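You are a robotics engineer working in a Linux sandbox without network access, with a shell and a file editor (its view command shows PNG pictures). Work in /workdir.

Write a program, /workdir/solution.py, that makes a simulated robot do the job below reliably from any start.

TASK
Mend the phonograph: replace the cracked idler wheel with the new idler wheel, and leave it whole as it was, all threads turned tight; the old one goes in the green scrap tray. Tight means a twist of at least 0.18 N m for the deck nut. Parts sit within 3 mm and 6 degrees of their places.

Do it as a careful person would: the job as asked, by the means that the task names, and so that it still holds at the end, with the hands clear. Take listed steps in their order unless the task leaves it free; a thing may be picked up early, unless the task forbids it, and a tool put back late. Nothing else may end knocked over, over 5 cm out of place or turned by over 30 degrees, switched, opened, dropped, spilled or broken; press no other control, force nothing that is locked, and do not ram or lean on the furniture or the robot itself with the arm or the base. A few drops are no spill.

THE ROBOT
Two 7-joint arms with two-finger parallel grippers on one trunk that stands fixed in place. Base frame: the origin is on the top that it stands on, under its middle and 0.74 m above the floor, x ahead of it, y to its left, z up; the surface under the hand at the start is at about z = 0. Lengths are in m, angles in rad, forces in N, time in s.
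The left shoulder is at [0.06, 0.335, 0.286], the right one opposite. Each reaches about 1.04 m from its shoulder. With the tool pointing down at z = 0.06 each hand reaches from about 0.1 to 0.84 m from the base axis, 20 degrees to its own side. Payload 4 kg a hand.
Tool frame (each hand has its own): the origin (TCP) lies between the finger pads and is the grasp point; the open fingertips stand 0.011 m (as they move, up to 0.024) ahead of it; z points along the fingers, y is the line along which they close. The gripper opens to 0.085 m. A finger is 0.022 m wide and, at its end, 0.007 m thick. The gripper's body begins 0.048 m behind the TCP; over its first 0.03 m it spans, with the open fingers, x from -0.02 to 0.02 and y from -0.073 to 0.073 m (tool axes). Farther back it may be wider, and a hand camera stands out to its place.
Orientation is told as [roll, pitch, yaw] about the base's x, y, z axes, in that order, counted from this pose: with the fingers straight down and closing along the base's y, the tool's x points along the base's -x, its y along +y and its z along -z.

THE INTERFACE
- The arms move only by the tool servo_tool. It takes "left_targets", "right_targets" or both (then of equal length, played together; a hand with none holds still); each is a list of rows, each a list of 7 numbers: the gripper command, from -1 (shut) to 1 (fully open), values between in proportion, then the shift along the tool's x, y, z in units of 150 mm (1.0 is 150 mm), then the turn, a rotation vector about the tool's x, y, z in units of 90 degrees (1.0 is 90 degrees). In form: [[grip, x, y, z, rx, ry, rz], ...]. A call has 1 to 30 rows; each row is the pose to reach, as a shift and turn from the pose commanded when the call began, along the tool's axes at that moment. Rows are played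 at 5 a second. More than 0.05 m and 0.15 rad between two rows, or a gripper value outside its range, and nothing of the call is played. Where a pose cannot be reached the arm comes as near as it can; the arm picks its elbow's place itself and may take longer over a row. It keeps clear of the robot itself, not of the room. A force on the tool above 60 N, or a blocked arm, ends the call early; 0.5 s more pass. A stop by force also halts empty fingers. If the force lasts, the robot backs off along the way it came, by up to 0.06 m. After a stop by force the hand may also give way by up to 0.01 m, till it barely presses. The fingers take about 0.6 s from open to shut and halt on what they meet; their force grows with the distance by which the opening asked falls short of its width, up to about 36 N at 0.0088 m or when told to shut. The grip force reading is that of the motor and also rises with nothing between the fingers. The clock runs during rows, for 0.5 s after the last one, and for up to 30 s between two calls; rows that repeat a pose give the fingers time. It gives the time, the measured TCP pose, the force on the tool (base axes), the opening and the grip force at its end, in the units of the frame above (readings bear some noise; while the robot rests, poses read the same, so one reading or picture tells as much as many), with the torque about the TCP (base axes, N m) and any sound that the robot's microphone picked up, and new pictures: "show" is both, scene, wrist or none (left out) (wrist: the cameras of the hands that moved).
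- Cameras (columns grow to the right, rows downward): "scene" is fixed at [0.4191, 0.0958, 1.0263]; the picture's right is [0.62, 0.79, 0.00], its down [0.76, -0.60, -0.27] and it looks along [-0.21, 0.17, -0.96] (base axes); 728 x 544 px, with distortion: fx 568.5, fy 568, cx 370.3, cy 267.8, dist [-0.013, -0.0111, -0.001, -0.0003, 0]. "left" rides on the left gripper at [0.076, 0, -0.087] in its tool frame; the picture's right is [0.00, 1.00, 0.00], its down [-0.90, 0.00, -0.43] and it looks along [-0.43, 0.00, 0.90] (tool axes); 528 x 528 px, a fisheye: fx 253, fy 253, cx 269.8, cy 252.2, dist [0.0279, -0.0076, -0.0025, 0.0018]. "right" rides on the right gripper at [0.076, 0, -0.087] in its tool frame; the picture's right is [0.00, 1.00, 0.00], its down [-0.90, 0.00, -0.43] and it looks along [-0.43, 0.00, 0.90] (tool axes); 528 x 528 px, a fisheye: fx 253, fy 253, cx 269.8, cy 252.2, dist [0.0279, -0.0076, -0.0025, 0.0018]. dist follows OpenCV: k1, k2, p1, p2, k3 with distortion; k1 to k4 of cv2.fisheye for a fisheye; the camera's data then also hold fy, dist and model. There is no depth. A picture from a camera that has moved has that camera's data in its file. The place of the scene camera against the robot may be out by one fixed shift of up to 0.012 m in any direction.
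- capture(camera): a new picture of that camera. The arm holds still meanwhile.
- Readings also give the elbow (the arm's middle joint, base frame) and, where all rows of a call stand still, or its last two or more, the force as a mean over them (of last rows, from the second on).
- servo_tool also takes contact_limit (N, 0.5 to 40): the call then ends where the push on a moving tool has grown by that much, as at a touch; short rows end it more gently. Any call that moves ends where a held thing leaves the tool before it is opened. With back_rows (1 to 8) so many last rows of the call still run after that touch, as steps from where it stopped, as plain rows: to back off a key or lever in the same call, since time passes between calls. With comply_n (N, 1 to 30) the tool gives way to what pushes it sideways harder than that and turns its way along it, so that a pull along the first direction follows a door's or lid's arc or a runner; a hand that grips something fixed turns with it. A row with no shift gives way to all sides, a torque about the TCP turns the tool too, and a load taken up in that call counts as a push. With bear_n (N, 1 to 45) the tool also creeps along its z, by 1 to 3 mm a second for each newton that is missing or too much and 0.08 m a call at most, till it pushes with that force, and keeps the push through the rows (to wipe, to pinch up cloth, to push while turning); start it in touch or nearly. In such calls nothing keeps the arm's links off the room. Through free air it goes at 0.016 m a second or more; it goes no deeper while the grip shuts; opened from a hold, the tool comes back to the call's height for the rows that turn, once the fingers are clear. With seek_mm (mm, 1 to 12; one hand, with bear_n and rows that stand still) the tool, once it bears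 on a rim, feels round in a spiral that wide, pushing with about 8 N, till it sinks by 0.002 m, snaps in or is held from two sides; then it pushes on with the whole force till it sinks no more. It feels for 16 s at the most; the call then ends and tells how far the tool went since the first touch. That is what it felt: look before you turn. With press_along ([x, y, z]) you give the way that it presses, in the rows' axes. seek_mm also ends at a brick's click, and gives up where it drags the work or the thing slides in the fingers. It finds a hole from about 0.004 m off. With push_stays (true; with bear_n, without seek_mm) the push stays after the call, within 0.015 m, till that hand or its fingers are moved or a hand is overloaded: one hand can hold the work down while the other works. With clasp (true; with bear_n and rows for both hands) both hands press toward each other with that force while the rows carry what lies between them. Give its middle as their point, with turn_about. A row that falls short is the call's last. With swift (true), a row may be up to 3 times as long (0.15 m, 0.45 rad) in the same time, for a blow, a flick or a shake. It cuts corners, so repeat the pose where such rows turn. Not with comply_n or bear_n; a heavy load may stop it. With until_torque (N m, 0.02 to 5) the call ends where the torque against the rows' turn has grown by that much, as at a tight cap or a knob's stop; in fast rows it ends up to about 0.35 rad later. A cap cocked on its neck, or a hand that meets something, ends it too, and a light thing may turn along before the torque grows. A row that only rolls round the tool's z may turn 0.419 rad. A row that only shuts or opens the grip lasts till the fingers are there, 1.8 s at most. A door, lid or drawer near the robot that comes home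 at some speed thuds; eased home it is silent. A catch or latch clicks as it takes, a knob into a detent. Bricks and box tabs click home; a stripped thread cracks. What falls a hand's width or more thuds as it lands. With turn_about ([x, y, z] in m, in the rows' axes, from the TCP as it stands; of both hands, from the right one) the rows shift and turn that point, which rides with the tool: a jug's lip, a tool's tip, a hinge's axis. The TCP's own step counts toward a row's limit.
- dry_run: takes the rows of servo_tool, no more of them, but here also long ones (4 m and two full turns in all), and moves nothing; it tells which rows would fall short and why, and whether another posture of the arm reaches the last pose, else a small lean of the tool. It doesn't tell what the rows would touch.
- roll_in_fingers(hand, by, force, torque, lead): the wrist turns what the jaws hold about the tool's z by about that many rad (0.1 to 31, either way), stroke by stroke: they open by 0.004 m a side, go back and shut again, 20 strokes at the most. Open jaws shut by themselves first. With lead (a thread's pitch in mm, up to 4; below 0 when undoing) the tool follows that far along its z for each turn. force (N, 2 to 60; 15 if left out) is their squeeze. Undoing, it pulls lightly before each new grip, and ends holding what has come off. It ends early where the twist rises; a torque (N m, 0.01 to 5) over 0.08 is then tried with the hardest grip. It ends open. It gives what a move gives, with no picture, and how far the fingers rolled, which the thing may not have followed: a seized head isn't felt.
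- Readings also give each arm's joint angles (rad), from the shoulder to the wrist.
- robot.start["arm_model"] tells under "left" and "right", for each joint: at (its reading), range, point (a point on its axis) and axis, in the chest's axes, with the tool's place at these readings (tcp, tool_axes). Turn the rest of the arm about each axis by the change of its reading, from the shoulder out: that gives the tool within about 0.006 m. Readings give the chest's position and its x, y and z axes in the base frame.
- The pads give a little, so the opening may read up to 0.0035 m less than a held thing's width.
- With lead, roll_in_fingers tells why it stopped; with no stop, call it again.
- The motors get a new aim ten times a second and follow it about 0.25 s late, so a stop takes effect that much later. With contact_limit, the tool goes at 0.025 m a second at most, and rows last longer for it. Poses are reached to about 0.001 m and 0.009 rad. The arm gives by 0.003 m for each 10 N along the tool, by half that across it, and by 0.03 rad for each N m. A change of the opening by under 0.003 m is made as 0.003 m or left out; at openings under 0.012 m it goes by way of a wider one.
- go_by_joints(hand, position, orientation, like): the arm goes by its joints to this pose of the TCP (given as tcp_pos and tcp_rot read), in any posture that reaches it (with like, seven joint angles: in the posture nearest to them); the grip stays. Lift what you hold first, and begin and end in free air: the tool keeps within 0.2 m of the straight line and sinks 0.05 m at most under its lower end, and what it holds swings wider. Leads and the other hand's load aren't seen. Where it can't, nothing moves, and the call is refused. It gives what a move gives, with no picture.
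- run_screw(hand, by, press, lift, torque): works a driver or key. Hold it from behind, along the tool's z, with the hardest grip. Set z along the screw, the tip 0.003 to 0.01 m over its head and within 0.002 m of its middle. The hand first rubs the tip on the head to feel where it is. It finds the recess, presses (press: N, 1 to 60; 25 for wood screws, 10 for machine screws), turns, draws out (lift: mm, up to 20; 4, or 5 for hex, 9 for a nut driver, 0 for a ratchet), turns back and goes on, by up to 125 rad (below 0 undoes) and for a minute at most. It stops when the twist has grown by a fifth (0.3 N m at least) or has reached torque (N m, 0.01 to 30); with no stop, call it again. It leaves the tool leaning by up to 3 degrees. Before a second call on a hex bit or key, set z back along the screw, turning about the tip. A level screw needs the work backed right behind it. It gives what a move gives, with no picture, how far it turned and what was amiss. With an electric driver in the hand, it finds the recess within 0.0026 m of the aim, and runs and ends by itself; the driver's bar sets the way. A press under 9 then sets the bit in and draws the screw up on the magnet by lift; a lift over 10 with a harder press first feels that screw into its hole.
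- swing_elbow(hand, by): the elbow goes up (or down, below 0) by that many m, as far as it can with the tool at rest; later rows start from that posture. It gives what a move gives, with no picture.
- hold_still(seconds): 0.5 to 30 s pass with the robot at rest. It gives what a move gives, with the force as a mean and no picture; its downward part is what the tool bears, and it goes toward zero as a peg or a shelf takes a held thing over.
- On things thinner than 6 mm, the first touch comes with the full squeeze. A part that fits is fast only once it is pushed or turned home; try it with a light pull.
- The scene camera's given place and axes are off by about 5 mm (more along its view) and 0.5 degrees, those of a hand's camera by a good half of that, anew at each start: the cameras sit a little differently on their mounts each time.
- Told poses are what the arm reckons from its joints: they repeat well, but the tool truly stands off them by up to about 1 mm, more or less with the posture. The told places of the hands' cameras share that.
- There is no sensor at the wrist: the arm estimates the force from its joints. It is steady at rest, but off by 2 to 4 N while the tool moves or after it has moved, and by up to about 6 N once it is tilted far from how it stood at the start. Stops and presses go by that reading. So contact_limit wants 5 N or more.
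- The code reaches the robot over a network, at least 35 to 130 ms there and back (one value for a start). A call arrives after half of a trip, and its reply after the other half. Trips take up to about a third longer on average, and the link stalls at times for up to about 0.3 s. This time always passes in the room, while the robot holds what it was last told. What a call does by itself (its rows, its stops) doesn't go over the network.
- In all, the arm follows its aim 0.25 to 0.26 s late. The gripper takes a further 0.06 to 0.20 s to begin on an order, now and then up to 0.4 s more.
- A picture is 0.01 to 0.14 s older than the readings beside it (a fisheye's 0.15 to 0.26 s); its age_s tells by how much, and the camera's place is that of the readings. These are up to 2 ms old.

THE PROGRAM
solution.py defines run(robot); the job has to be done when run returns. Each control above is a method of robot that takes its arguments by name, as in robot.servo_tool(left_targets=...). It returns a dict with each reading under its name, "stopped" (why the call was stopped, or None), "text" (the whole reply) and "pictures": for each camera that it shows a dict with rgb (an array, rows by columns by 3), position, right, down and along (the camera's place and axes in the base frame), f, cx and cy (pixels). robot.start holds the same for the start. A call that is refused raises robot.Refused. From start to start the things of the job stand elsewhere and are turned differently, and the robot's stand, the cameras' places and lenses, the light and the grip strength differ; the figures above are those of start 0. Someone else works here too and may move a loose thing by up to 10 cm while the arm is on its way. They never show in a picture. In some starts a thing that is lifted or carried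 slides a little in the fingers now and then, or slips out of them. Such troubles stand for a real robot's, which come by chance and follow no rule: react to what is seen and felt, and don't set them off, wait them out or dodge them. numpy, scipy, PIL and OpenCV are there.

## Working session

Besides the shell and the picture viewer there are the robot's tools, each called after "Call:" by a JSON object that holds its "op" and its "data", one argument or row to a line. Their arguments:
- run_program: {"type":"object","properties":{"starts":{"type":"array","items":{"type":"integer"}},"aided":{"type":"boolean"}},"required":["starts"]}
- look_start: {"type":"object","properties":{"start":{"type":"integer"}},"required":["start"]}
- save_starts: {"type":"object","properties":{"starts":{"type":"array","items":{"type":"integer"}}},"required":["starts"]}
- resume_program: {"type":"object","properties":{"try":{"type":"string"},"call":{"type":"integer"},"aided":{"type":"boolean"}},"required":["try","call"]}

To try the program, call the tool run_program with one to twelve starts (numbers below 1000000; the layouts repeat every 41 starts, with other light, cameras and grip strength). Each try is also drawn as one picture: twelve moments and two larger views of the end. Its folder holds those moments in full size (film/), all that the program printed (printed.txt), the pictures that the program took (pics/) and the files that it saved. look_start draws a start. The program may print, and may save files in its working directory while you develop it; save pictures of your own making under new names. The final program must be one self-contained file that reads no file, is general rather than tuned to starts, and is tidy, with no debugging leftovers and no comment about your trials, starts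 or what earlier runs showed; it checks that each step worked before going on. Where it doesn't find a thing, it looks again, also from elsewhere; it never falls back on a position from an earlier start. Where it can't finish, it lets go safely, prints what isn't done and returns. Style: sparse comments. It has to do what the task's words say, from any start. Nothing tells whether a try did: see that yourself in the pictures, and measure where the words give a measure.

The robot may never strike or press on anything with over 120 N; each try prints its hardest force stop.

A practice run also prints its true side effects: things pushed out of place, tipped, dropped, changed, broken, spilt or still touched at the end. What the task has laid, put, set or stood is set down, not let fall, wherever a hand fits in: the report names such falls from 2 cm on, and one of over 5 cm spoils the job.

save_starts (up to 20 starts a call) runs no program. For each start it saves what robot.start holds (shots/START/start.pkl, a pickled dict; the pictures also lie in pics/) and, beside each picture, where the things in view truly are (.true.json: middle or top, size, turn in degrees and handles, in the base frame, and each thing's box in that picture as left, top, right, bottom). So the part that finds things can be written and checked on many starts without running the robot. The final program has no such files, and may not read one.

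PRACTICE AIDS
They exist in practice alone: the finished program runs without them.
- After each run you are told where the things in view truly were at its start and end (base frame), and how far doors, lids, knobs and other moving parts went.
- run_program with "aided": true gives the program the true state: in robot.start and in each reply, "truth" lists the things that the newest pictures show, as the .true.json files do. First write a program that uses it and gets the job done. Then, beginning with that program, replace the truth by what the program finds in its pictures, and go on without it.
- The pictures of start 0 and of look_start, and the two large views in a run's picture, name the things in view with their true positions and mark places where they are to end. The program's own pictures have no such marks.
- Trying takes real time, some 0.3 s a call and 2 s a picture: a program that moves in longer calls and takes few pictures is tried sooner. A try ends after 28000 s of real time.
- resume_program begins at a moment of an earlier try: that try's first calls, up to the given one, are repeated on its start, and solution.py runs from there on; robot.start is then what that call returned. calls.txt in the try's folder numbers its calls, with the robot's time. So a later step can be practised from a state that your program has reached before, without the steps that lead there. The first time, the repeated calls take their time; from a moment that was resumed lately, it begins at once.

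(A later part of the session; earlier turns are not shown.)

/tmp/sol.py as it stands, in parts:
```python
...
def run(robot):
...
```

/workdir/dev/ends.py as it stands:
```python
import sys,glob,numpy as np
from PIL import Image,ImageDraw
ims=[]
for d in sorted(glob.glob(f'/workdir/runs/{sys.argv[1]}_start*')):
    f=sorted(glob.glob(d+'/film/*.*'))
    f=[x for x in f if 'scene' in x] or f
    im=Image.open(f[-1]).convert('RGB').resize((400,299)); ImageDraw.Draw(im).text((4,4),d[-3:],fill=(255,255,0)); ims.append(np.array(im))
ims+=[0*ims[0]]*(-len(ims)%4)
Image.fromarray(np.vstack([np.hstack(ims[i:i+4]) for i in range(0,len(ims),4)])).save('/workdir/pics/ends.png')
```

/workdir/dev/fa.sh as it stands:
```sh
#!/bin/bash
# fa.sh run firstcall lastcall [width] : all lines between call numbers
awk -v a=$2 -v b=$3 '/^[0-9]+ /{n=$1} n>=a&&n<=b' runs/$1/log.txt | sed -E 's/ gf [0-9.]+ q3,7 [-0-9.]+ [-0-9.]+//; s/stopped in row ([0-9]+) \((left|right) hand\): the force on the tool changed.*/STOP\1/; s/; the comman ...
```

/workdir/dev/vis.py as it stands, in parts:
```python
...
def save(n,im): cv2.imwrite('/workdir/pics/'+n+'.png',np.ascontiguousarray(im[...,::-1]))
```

Call:
{"op": "run_program", "data": {
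  "starts": [212,213,214,215,216,217,218,219,220,221,222,223]
}}

```text
start 212: the program ran to its end; ended at 949 s after 456 calls; force stops 0; side effects: none; picture: runs/033_start212/film.png
truly, at the start (base frame, m): phonograph case middle [0.294, -0.096, 0.053], turned 32.0 degrees; new idler wheel middle [0.062, -0.146, 0.009], turned 67.0 degrees; deck plate middle [0.27, -0.105, 0.064], turned 32.0 degrees; turntable platter middle [0.27, -0.105, 0.079], turned 32.0 degrees; singles adaptor ring middle [0.27, -0.105, 0.086], turned 32.0 degrees; deck nut middle [0.155, -0.085, 0.067], turned 32.0 degrees; deck nut middle [0.384, -0.125, 0.067], turned 32.0 degrees; spindle cap middle [0.27, -0.105, 0.104], turned 32.0 degrees; green scrap tray top [0.578, -0.05, 0.004], turned -158.0 degrees; leaflet middle [0.411, 0.216, 0.133], turned -3.0 degrees; scrap tray middle [0.578, -0.05, 0.011], turned 22.0 degrees
truly, at the end (base frame, m): phonograph case middle [0.293, -0.096, 0.053], turned 31.0 degrees; deck plate middle [0.27, -0.105, 0.064], turned 31.0 degrees; turntable platter middle [0.27, -0.104, 0.079], turned 32.0 degrees; singles adaptor ring middle [0.269, -0.104, 0.086], turned 31.0 degrees; deck nut middle [0.155, -0.084, 0.066], turned -174.0 degrees; deck nut middle [0.384, -0.125, 0.067], turned 165.0 degrees; spindle cap middle [0.27, -0.105, 0.104], turned 32.0 degrees; cracked idler wheel middle [0.577, -0.054, 0.013], turned 20.0 degrees; green scrap tray top [0.578, -0.05, 0.004], turned -158.0 degrees; leaflet middle [0.411, 0.216, 0.133], turned -3.0 degrees

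start 213: the program ran to its end; ended at 907 s after 442 calls; force stops 0; side effects: none; picture: runs/033_start213/film.png
truly, at the start (base frame, m): phonograph case middle [0.495, 0.187, 0.053], turned 179.0 degrees; new idler wheel middle [0.635, 0.022, 0.009], turned -144.0 degrees; deck plate middle [0.52, 0.182, 0.064], turned 179.0 degrees; turntable platter middle [0.52, 0.182, 0.079], turned 179.0 degrees; singles adaptor ring middle [0.52, 0.182, 0.086], turned 179.0 degrees; deck nut middle [0.605, 0.103, 0.067], turned 179.0 degrees; deck nut middle [0.434, 0.26, 0.067], turned 179.0 degrees; spindle cap middle [0.52, 0.182, 0.104], turned 179.0 degrees; green scrap tray top [0.235, 0.271, 0.004], turned -10.0 degrees; leaflet middle [0.309, -0.173, 0.133], turned 179.0 degrees; scrap tray middle [0.235, 0.271, 0.011], turned 170.0 degrees
truly, at the end (base frame, m): phonograph case middle [0.495, 0.188, 0.053], turned 179.0 degrees; deck plate middle [0.521, 0.183, 0.064], turned 179.0 degrees; turntable platter middle [0.52, 0.182, 0.079], turned 179.0 degrees; singles adaptor ring middle [0.519, 0.182, 0.086], turned 179.0 degrees; deck nut middle [0.606, 0.104, 0.066], turned -30.0 degrees; deck nut middle [0.435, 0.261, 0.066], turned -30.0 degrees; spindle cap middle [0.52, 0.182, 0.104], turned 179.0 degrees; cracked idler wheel middle [0.236, 0.271, 0.013], turned -148.0 degrees; green scrap tray top [0.235, 0.271, 0.004], turned -10.0 degrees

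start 214: the program ran to its end; ended at 992 s after 469 calls; force stops 0; side effects: none; picture: runs/033_start214/film.png
truly, at the start (base frame, m): phonograph case middle [0.303, 0.02, 0.053], turned 179.0 degrees; new idler wheel middle [0.35, 0.331, 0.009], turned -33.0 degrees; deck plate middle [0.327, 0.015, 0.064], turned 179.0 degrees; turntable platter middle [0.327, 0.015, 0.079], turned 179.0 degrees; singles adaptor ring middle [0.327, 0.015, 0.086], turned 179.0 degrees; deck nut middle [0.413, -0.064, 0.067], turned 179.0 degrees; deck nut middle [0.242, 0.094, 0.067], turned 179.0 degrees; spindle cap middle [0.327, 0.015, 0.104], turned 179.0 degrees; green scrap tray top [0.089, 0.152, 0.004], turned -10.0 degrees; leaflet middle [0.432, -0.237, 0.133], turned 170.0 degrees
truly, at the end (base frame, m): phonograph case middle [0.302, 0.02, 0.053], turned 178.0 degrees; new idler wheel middle [0.274, 0.015, 0.034], turned -65.0 degrees; deck plate middle [0.328, 0.014, 0.064], turned 179.0 degrees; turntable platter middle [0.328, 0.014, 0.079], turned -179.0 degrees; singles adaptor ring middle [0.328, 0.013, 0.086], turned 179.0 degrees; idler keeper cap middle [0.274, 0.016, 0.049], turned 179.0 degrees; deck nut middle [0.412, -0.066, 0.067], turned -14.0 degrees; deck nut middle [0.243, 0.094, 0.066], turned -17.0 degrees; spindle cap middle [0.327, 0.014, 0.104], turned 179.0 degrees; cracked idler wheel middle [0.09, 0.152, 0.013], turned -145.0 degrees; green scrap tray top [0.089, 0.152, 0.004], turned -10.0 degrees; leaflet middle [0.432, -0.237, 0.133], turned 170.0 degrees

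start 215: the program ran to its end; ended at 1107 s after 526 calls; force stops 0; side effects: none; picture: runs/033_start215/film.png
truly, at the start (base frame, m): phonograph case middle [0.276, 0.026, 0.053], turned -27.0 degrees; new idler wheel middle [0.129, -0.25, 0.009], turned -35.0 degrees; deck plate middle [0.256, 0.042, 0.064], turned -27.0 degrees; turntable platter middle [0.256, 0.042, 0.079], turned -27.0 degrees; singles adaptor ring middle [0.256, 0.042, 0.086], turned -27.0 degrees; deck nut middle [0.213, 0.15, 0.067], turned -27.0 degrees; deck nut middle [0.298, -0.066, 0.067], turned -27.0 degrees; spindle cap middle [0.256, 0.042, 0.104], turned -27.0 degrees; green scrap tray top [0.539, 0.051, 0.004], turned -171.0 degrees; leaflet middle [0.352, 0.373, 0.133], turned 4.0 degrees; scrap tray middle [0.539, 0.051, 0.011], turned 9.0 degrees; parts bin middle [0.8, 0.28, 0.063], turned 0.0 degrees
truly, at the end (base frame, m): phonograph case middle [0.275, 0.026, 0.053], turned -28.0 degrees; new idler wheel middle [0.302, 0.018, 0.034], turned -3.0 degrees; deck plate middle [0.255, 0.042, 0.064], turned -28.0 degrees; turntable platter middle [0.255, 0.041, 0.079], turned -26.0 degrees; singles adaptor ring middle [0.255, 0.041, 0.086], turned -27.0 degrees; idler keeper cap middle [0.302, 0.017, 0.049], turned -27.0 degrees; deck nut middle [0.214, 0.15, 0.066], turned 108.0 degrees; deck nut middle [0.297, -0.067, 0.066], turned 140.0 degrees; spindle cap middle [0.256, 0.042, 0.104], turned -27.0 degrees; cracked idler wheel middle [0.541, 0.052, 0.013], turned 4.0 degrees; green scrap tray top [0.54, 0.051, 0.004], turned -171.0 degrees
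Trying again: the platter is no longer in the hand.
Trying again: the platter is no longer in the hand.

start 216: the program ran to its end; ended at 956 s after 469 calls; force stops 0; side effects: none; picture: runs/033_start216/film.png
truly, at the start (base frame, m): phonograph case middle [0.253, -0.112, 0.053], turned 23.0 degrees; new idler wheel middle [0.19, 0.102, 0.009], turned -69.0 degrees; deck plate middle [0.228, -0.117, 0.064], turned 23.0 degrees; turntable platter middle [0.228, -0.117, 0.079], turned 23.0 degrees; singles adaptor ring middle [0.228, -0.117, 0.086], turned 23.0 degrees; deck nut middle [0.118, -0.08, 0.067], turned 23.0 degrees; deck nut middle [0.338, -0.154, 0.067], turned 23.0 degrees; spindle cap middle [0.228, -0.117, 0.104], turned 23.0 degrees; green scrap tray top [0.541, -0.027, 0.004], turned 163.0 degrees; scrap tray middle [0.541, -0.027, 0.011], turned -17.0 degrees; leaflet middle [0.377, 0.303, 0.133], turned 6.0 degrees
truly, at the end (base frame, m): phonograph case middle [0.253, -0.113, 0.053], turned 23.0 degrees; deck plate middle [0.228, -0.119, 0.064], turned 23.0 degrees; turntable platter middle [0.228, -0.119, 0.079], turned 24.0 degrees; singles adaptor ring middle [0.228, -0.119, 0.086], turned 23.0 degrees; deck nut middle [0.118, -0.082, 0.066], turned -124.0 degrees; deck nut middle [0.339, -0.154, 0.067], turned -173.0 degrees; spindle cap middle [0.228, -0.118, 0.104], turned 24.0 degrees; cracked idler wheel middle [0.54, -0.025, 0.013], turned 15.0 degrees; green scrap tray top [0.541, -0.027, 0.004], turned 163.0 degrees; leaflet middle [0.377, 0.303, 0.133], turned 6.0 degrees

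start 217: the program ran to its end; ended at 1157 s after 580 calls; force stops 0; side effects: none; picture: runs/033_start217/film.png
truly, at the start (base frame, m): phonograph case middle [0.237, -0.159, 0.053], turned -97.0 degrees; new idler wheel middle [0.305, 0.038, 0.009], turned -163.0 degrees; deck plate middle [0.245, -0.135, 0.064], turned -97.0 degrees; turntable platter middle [0.245, -0.135, 0.079], turned -97.0 degrees; singles adaptor ring middle [0.245, -0.135, 0.086], turned -97.0 degrees; deck nut middle [0.331, -0.058, 0.067], turned -97.0 degrees; deck nut middle [0.158, -0.212, 0.067], turned -97.0 degrees; spindle cap middle [0.245, -0.135, 0.104], turned -97.0 degrees; green scrap tray top [0.285, -0.47, 0.004], turned 75.0 degrees; parts bin middle [0.58, -0.7, 0.063], turned -90.0 degrees; scrap tray middle [0.285, -0.47, 0.011], turned -105.0 degrees; leaflet middle [0.585, -0.227, 0.133], turned -93.0 degrees
truly, at the end (base frame, m): phonograph case middle [0.236, -0.158, 0.053], turned -97.0 degrees; deck plate middle [0.243, -0.133, 0.064], turned -98.0 degrees; turntable platter middle [0.243, -0.134, 0.079], turned -7.0 degrees; singles adaptor ring middle [0.243, -0.134, 0.086], turned -97.0 degrees; deck nut middle [0.331, -0.057, 0.066], turned -17.0 degrees; deck nut middle [0.156, -0.21, 0.066], turned 58.0 degrees; spindle cap middle [0.244, -0.134, 0.104], turned -97.0 degrees; cracked idler wheel middle [0.284, -0.468, 0.013], turned -124.0 degrees; green scrap tray top [0.285, -0.47, 0.004], turned 75.0 degrees; leaflet middle [0.585, -0.227, 0.133], turned -93.0 degrees
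Trying again: the platter does not stand on the table.

start 218: the program ran to its end; ended at 989 s after 470 calls; force stops 0; side effects: none; picture: runs/033_start218/film.png
truly, at the start (base frame, m): phonograph case middle [0.464, 0.048, 0.053], turned 155.0 degrees; new idler wheel middle [0.705, -0.024, 0.009], turned 27.0 degrees; deck plate middle [0.485, 0.033, 0.064], turned 155.0 degrees; turntable platter middle [0.485, 0.033, 0.079], turned 155.0 degrees; singles adaptor ring middle [0.485, 0.033, 0.086], turned 155.0 degrees; deck nut middle [0.531, -0.074, 0.067], turned 155.0 degrees; deck nut middle [0.439, 0.139, 0.067], turned 155.0 degrees; spindle cap middle [0.485, 0.033, 0.104], turned 155.0 degrees; green scrap tray top [0.163, 0.078, 0.004], turned -20.0 degrees; leaflet middle [0.365, -0.365, 0.133], turned 173.0 degrees
truly, at the end (base frame, m): phonograph case middle [0.464, 0.048, 0.053], turned 155.0 degrees; deck plate middle [0.485, 0.032, 0.064], turned 155.0 degrees; turntable platter middle [0.484, 0.033, 0.079], turned 156.0 degrees; singles adaptor ring middle [0.485, 0.033, 0.086], turned 154.0 degrees; deck nut middle [0.53, -0.074, 0.066], turned -47.0 degrees; deck nut middle [0.438, 0.14, 0.066], turned -46.0 degrees; spindle cap middle [0.484, 0.033, 0.104], turned 156.0 degrees; cracked idler wheel middle [0.162, 0.079, 0.013], turned 117.0 degrees; green scrap tray top [0.163, 0.078, 0.004], turned -20.0 degrees

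start 219: the program ran to its end; ended at 904 s after 443 calls; force stops 0; side effects: none; picture: runs/033_start219/film.png
truly, at the start (base frame, m): phonograph case middle [0.431, 0.158, 0.053], turned 153.0 degrees; new idler wheel middle [0.68, 0.041, 0.009], turned -121.0 degrees; deck plate middle [0.451, 0.142, 0.064], turned 153.0 degrees; turntable platter middle [0.451, 0.142, 0.079], turned 153.0 degrees; singles adaptor ring middle [0.451, 0.142, 0.086], turned 153.0 degrees; deck nut middle [0.494, 0.034, 0.067], turned 153.0 degrees; deck nut middle [0.408, 0.25, 0.067], turned 153.0 degrees; spindle cap middle [0.451, 0.142, 0.104], turned 153.0 degrees; green scrap tray top [0.179, -0.065, 0.004], turned 25.0 degrees; leaflet middle [0.418, -0.332, 0.133], turned 166.0 degrees; scrap tray middle [0.179, -0.065, 0.011], turned -155.0 degrees
truly, at the end (base frame, m): phonograph case middle [0.427, 0.157, 0.053], turned 153.0 degrees; deck plate middle [0.447, 0.14, 0.064], turned 153.0 degrees; turntable platter middle [0.448, 0.141, 0.079], turned 153.0 degrees; singles adaptor ring middle [0.448, 0.141, 0.086], turned 153.0 degrees; deck nut middle [0.49, 0.033, 0.066], turned -42.0 degrees; deck nut middle [0.405, 0.249, 0.067], turned -31.0 degrees; spindle cap middle [0.447, 0.141, 0.104], turned 153.0 degrees; cracked idler wheel middle [0.178, -0.067, 0.013], turned 98.0 degrees; green scrap tray top [0.179, -0.065, 0.004], turned 25.0 degrees

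start 220: the program ran to its end; ended at 918 s after 436 calls; force stops 0; side effects: none; picture: runs/033_start220/film.png
truly, at the start (base frame, m): phonograph case middle [0.351, 0.073, 0.053], turned -178.0 degrees; new idler wheel middle [0.615, 0.064, 0.009], turned -166.0 degrees; deck plate middle [0.376, 0.069, 0.064], turned -178.0 degrees; turntable platter middle [0.376, 0.069, 0.079], turned -178.0 degrees; singles adaptor ring middle [0.376, 0.069, 0.086], turned -178.0 degrees; deck nut middle [0.465, -0.005, 0.067], turned -178.0 degrees; deck nut middle [0.287, 0.143, 0.067], turned -178.0 degrees; spindle cap middle [0.376, 0.069, 0.104], turned -178.0 degrees; green scrap tray top [0.128, 0.034, 0.004], turned 4.0 degrees; leaflet middle [0.4, -0.24, 0.133], turned 162.0 degrees; scrap tray middle [0.128, 0.034, 0.011], turned -176.0 degrees
truly, at the end (base frame, m): phonograph case middle [0.35, 0.073, 0.053], turned -178.0 degrees; deck plate middle [0.375, 0.069, 0.064], turned -178.0 degrees; turntable platter middle [0.376, 0.069, 0.079], turned -179.0 degrees; singles adaptor ring middle [0.376, 0.069, 0.086], turned -177.0 degrees; deck nut middle [0.465, -0.005, 0.067], turned -45.0 degrees; deck nut middle [0.286, 0.143, 0.067], turned -44.0 degrees; spindle cap middle [0.375, 0.069, 0.104], turned -179.0 degrees; cracked idler wheel middle [0.128, 0.037, 0.013], turned 89.0 degrees; green scrap tray top [0.128, 0.034, 0.004], turned 4.0 degrees
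Trying again: the platter is no longer in the hand.

start 221: the program ran to its end; ended at 1156 s after 553 calls; force stops 0; side effects: none; picture: runs/033_start221/film.png
truly, at the start (base frame, m): phonograph case middle [0.348, -0.273, 0.053], turned -65.0 degrees; new idler wheel middle [0.323, -0.008, 0.009], turned 166.0 degrees; deck plate middle [0.342, -0.248, 0.064], turned -65.0 degrees; turntable platter middle [0.342, -0.248, 0.079], turned -65.0 degrees; singles adaptor ring middle [0.342, -0.248, 0.086], turned -65.0 degrees; deck nut middle [0.375, -0.137, 0.067], turned -65.0 degrees; deck nut middle [0.308, -0.36, 0.067], turned -65.0 degrees; spindle cap middle [0.342, -0.248, 0.104], turned -65.0 degrees; green scrap tray top [0.283, -0.54, 0.004], turned 62.0 degrees; scrap tray middle [0.283, -0.54, 0.011], turned -118.0 degrees; leaflet middle [0.675, -0.404, 0.133], turned -93.0 degrees; parts bin middle [0.58, -0.8, 0.063], turned -90.0 degrees
truly, at the end (base frame, m): phonograph case middle [0.347, -0.274, 0.053], turned -65.0 degrees; new idler wheel middle [0.364, -0.297, 0.034], turned -177.0 degrees; deck plate middle [0.341, -0.25, 0.064], turned -65.0 degrees; turntable platter middle [0.341, -0.25, 0.079], turned -65.0 degrees; singles adaptor ring middle [0.341, -0.25, 0.086], turned -66.0 degrees; deck nut middle [0.374, -0.138, 0.067], turned 38.0 degrees; deck nut middle [0.308, -0.361, 0.066], turned 74.0 degrees; spindle cap middle [0.341, -0.249, 0.104], turned -64.0 degrees; cracked idler wheel middle [0.287, -0.539, 0.013], turned -78.0 degrees; green scrap tray top [0.283, -0.54, 0.004], turned 62.0 degrees
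Trying again: the new wheel is no longer in the hand.
Trying again: the rear nut is gone from its place.

start 222: the program ran to its end; ended at 889 s after 436 calls; force stops 0; side effects: none; picture: runs/033_start222/film.png
truly, at the start (base frame, m): phonograph case middle [0.453, 0.123, 0.053], turned 173.0 degrees; new idler wheel middle [0.528, -0.083, 0.009], turned 173.0 degrees; deck plate middle [0.477, 0.115, 0.064], turned 173.0 degrees; turntable platter middle [0.477, 0.115, 0.079], turned 173.0 degrees; singles adaptor ring middle [0.477, 0.115, 0.086], turned 173.0 degrees; deck nut middle [0.554, 0.028, 0.067], turned 173.0 degrees; deck nut middle [0.4, 0.202, 0.067], turned 173.0 degrees; spindle cap middle [0.477, 0.115, 0.104], turned 173.0 degrees; green scrap tray top [0.249, -0.086, 0.004], turned -32.0 degrees; scrap tray middle [0.249, -0.086, 0.011], turned 148.0 degrees; leaflet middle [0.405, -0.355, 0.133], turned 168.0 degrees
truly, at the end (base frame, m): phonograph case middle [0.452, 0.124, 0.053], turned 173.0 degrees; deck plate middle [0.477, 0.116, 0.064], turned 172.0 degrees; turntable platter middle [0.476, 0.116, 0.079], turned 172.0 degrees; singles adaptor ring middle [0.475, 0.116, 0.086], turned 173.0 degrees; deck nut middle [0.553, 0.028, 0.067], turned -34.0 degrees; deck nut middle [0.4, 0.203, 0.066], turned -28.0 degrees; spindle cap middle [0.477, 0.116, 0.104], turned 173.0 degrees; cracked idler wheel middle [0.25, -0.087, 0.013], turned 131.0 degrees; green scrap tray top [0.249, -0.086, 0.004], turned -32.0 degrees
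Trying again: the new wheel is not where it was.

start 223: the program ran to its end; ended at 924 s after 452 calls; force stops 0; side effects: none; picture: runs/033_start223/film.png
truly, at the start (base frame, m): phonograph case middle [0.446, 0.045, 0.053], turned -152.0 degrees; new idler wheel middle [0.672, 0.06, 0.009], turned 95.0 degrees; deck plate middle [0.471, 0.052, 0.064], turned -152.0 degrees; turntable platter middle [0.471, 0.052, 0.079], turned -152.0 degrees; singles adaptor ring middle [0.471, 0.052, 0.086], turned -152.0 degrees; deck nut middle [0.584, 0.025, 0.067], turned -152.0 degrees; deck nut middle [0.358, 0.08, 0.067], turned -152.0 degrees; spindle cap middle [0.471, 0.052, 0.104], turned -152.0 degrees; green scrap tray top [0.174, 0.09, 0.004], turned -19.0 degrees; leaflet middle [0.511, -0.312, 0.133], turned 177.0 degrees; scrap tray middle [0.174, 0.09, 0.011], turned 161.0 degrees
truly, at the end (base frame, m): phonograph case middle [0.446, 0.044, 0.053], turned -152.0 degrees; deck plate middle [0.47, 0.051, 0.064], turned -152.0 degrees; turntable platter middle [0.47, 0.052, 0.079], turned -153.0 degrees; singles adaptor ring middle [0.469, 0.052, 0.086], turned -153.0 degrees; deck nut middle [0.583, 0.024, 0.067], turned 9.0 degrees; deck nut middle [0.357, 0.079, 0.066], turned -2.0 degrees; spindle cap middle [0.47, 0.052, 0.104], turned -152.0 degrees; cracked idler wheel middle [0.173, 0.09, 0.013], turned 146.0 degrees; green scrap tray top [0.174, 0.09, 0.004], turned -19.0 degrees
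Trying again: the keeper cap is not where it was.
```

```bash
cd /workdir; echo "real losses by part, all runs:"; grep -H "no longer in the hand" runs/*/printed.txt | grep -v DROP | sed -E 's#runs/([0-9]+)_start([0-9]+)/printed.txt:.*the (.*) is no longer.*#\3 \1_\2#' | sort | awk '{k=$1; a[k]=a[k]" "$NF} END{for(k in a) print k":"a[k]}'; echo; for r in 031_start136:578 031_start138:1110; do n=${r#*:}; dev/fa.sh ${r%:*} $((n-8)) $((n+1)) 260; echo; done
```

```text
real losses by part, all runs:
spindle: 031_139
platter: 018_23 020_29 020_7 021_27 023_80 023_80 024_42 031_136 031_138 032_200 032_206 033_215 033_215 033_220
front: 022_15 024_43 024_46 025_109 029_116 030_117
new: 024_42 027_43 029_122 033_221
adaptor: 022_8
deck: 024_48 030_125
old: 031_130 031_138
rear: 021_11 021_40 030_116
keeper: 031_138

570 1239.0 preview/go/gets_to/travel/_play_drop r 20 [0.4806,0.0303,0.1758] [-0.005,0.14,3.096] F [-0.9,0.7,-0.6] Tz 0.07 w 0.0853 
571 1239.0 preview/look
   refine 1 moved [-0.2 -0.   0. ] 0.04 sup 0.87 
572 1242.3 take/go/gets_to/travel/_play_drop r 13 [0.7355,-0.0463,0.0937] [0.003,0.139,-3.008] F [-0.8,0.1,0.0] Tz 0.27 w 0.0369 
573 1242.3 take/sight_part/look
   fit platter moved [0.8 0.2 0. ] 0.0 sup 0.75 est-true [-0.6  0.3  0. ] yaw 22.2 tilt 0
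574 1243.9 take/sink/settle/_play_drop r 4 [0.736,-0.046,0.0634] [0.003,0.139,-3.008] F [-1.2,0.0,-0.5] Tz 0.3 w 0.0369 
575 1246.3 take/sink/shift/_play_drop r 5 [0.7362,-0.0463,0.0448] [0.002,0.139,-3.008] F [-1.7,1.1,-0.5] Tz 0.21 w 0.0369 
576 1247.4 take/lift/grip/_play_drop r 1 [0.7364,-0.0467,0.0449] [0.002,0.139,-3.008] F [-1.3,1.4,-1.2] Tz 0.34 w 0.0239 
577 1248.4 take/lift/shift/_play_drop r 2 [0.7369,-0.0463,0.0488] [0.003,0.139,-3.008] F [-0.9,0.9,-3.7] Tz 0.28 w 0.0239 
578 1249.7 fit/go/gets_to/travel/_play_drop r 14 [0.7372,-0.0472,0.1585] [0.002,0.141,-3.009] F [-1.3,1.1,0.0] Tz 0.19 w 0.0 stopped in row 3 (right hand): the held thing left the tool
!! Trying again: the platter is no longer in the hand.
579 1250.7 recover/grip/_play_drop r 1 [0.7374,-0.0468,0.1589] [0.002,0.141,-3.008] F [-2.7,1.2,0.9] Tz 0.1 w 0.012 

1102 2460.1 take/go/gets_to/travel/_play_drop l 13 [0.334,0.3239,0.0908] [0.005,-0.005,-2.915] F [0.3,-2.1,0.5] Tz 0.18 w 0.0373 hardest press of base,trunk or arm so far: 46 N
1103 2460.1 take/sight_part/look
   fit platter moved [-0.6 -0.6  0. ] 0.0 sup 1.0 est-true [0.3 0.5 0. ] yaw 0.6 tilt 0
1104 2462.4 take/sink/settle/_play_drop l 4 [0.3338,0.3221,0.0619] [0.005,-0.005,-2.915] F [0.0,-1.6,-0.5] Tz 0.17 w 0.0373 hardest press of base,trunk or arm so far: 46 N
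1105 2463.4 take/sink/settle/_play_drop l 2 [0.3331,0.3229,0.0618] [0.005,-0.005,-2.915] F [0.2,-1.9,-0.7] Tz 0.19 w 0.0373 hardest press of base,trunk or arm so far: 46 N
1106 2464.4 take/sink/settle/_play_drop l 2 [0.3336,0.3235,0.0619] [0.005,-0.005,-2.915] F [-0.3,-1.0,-0.4] Tz 0.18 w 0.0373 hardest press of base,trunk or arm so far: 46 N
1107 2466.0 take/sink/shift/_play_drop l 5 [0.3334,0.3235,0.0416] [0.004,-0.007,-2.915] F [-1.1,-2.0,0.2] Tz 0.27 w 0.0373 hardest press of base,trunk or arm so far: 46 N
1108 2467.2 take/lift/grip/_play_drop l 1 [0.3334,0.3236,0.0418] [0.003,-0.005,-2.915] F [-1.4,-2.1,1.2] Tz 0.21 w 0.0219 hardest press of base,trunk or arm so far: 46 N
1109 2468.2 take/lift/shift/_play_drop l 2 [0.3336,0.323,0.0482] [0.006,-0.007,-2.915] F [0.4,-0.3,-4.3] Tz 0.22 w 0.0219 hardest press of base,trunk or arm so far: 46 N
1110 2469.6 fit/go/gets_to/travel/_play_drop l 14 [0.3468,0.3015,0.1632] [-0.005,0.0,-2.981] F [-0.9,-2.2,0.4] Tz 0.17 w 0.0 hardest press of base,trunk or arm so far: 46 N | stopped in row 4 (left hand): the held thing left the tool
!! Trying again: the platter is no longer in the hand.
1111 2470.6 recover/grip/_play_drop l 1 [0.3467,0.3013,0.1634] [-0.005,-0.002,-2.983] F [-0.3,-2.0,0.1] Tz 0.12 w 0.0119 hardest press of base,trunk or arm so far: 46 N
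```

```bash
cd /workdir; for r in 032_start200 032_start206 033_start215 033_start220 033_start217; do echo -n "$r captures: "; grep capture runs/$r/calls.txt | awk '{printf "%s ", $1}'; echo; done; ls runs/033_start217/pics | head -5; ls runs/033_start217/pics | wc -l
```

```text
032_start200 captures: 5 6 7 11 16 18 20 22 25 31 33 35 37 39 42 56 68 81 120 158 172 191 201 207 208 211 219 232 242 260 262 268 278 285 330 337 391 393 405 407 409 411 413 415 417 419 421 423 425 427 437 443 453 463 470 
032_start206 captures: 5 6 7 11 13 15 17 19 25 27 29 31 33 36 48 62 74 76 78 80 82 96 136 174 186 202 210 216 217 221 232 241 254 264 277 279 287 296 307 347 353 401 403 413 423 430 436 446 
033_start215 captures: 5 6 7 11 13 15 18 20 27 29 31 34 36 39 54 68 78 114 153 167 181 188 194 195 201 213 223 233 242 267 269 277 284 294 340 350 397 399 412 414 416 418 420 423 425 427 429 431 433 435 448 451 453 455 457 460 462 464 466 468 470 472 482 489 496 505 511 
033_start220 captures: 5 6 7 11 13 15 17 19 26 28 30 33 35 37 49 63 71 73 75 77 79 90 128 168 182 196 204 210 211 213 221 231 241 259 261 268 278 288 332 339 384 386 393 403 410 416 424 
033_start217 captures: 5 6 7 11 13 15 17 19 25 27 29 32 34 37 54 70 84 86 88 90 92 94 96 98 100 102 118 120 122 124 126 128 130 132 134 136 138 148 190 251 262 275 288 296 302 303 308 315 326 336 349 351 361 371 377 450 457 513 515 525 535 544 553 560 
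000_left.json
000_left.png
000_right.json
000_right.png
000_scene.json
134
```

```bash
cd /workdir; cat > /tmp/v.py <<'E'
import glob,numpy as np
from PIL import Image,ImageDraw
def pic(run,n):
    caps=[int(l.split()[0]) for l in open(f'runs/{run}/calls.txt') if 'capture' in l]
    f=[p for p in sorted(glob.glob(f'runs/{run}/pics/*.png')) if '/000_' not in p][caps.index(n)]
    im=Image.open(f).convert('RGB').resize((380,380)); ImageDraw.Draw(im).text((4,4),f'{run[-3:]} call {n}',fill=(255,255,0)); return np.array(im)
rows=[[('033_start217',n) for n in (70,84,94,118)],[('032_start200',405),('032_start206',74),('033_start215',412),('033_start215',451)],[('033_start220',71),('033_start217',128),('033_start217',138),('033_start217',148)]]
Image.fromarray(np.vstack([np.hstack([pic(*a) for a in r]) for r in rows])).save('pics/t.png')
E
python /tmp/v.py; sed -n 70,84p runs/033_start217/calls.txt | tr '\n' ';'; python dev/ends.py 033
```

```text
70 143.0 s capture;71 144.4 s servo_tool;72 145.3 s servo_tool;73 146.3 s servo_tool;74 147.2 s servo_tool;75 148.8 s servo_tool;76 149.9 s servo_tool;77 152.5 s servo_tool;78 158.1 s servo_tool;79 159.2 s servo_tool;80 164.9 s servo_tool;81 166.1 s servo_tool;82 167.2 s servo_tool;83 171.5 s servo_tool;84 171.6 s capture;
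```

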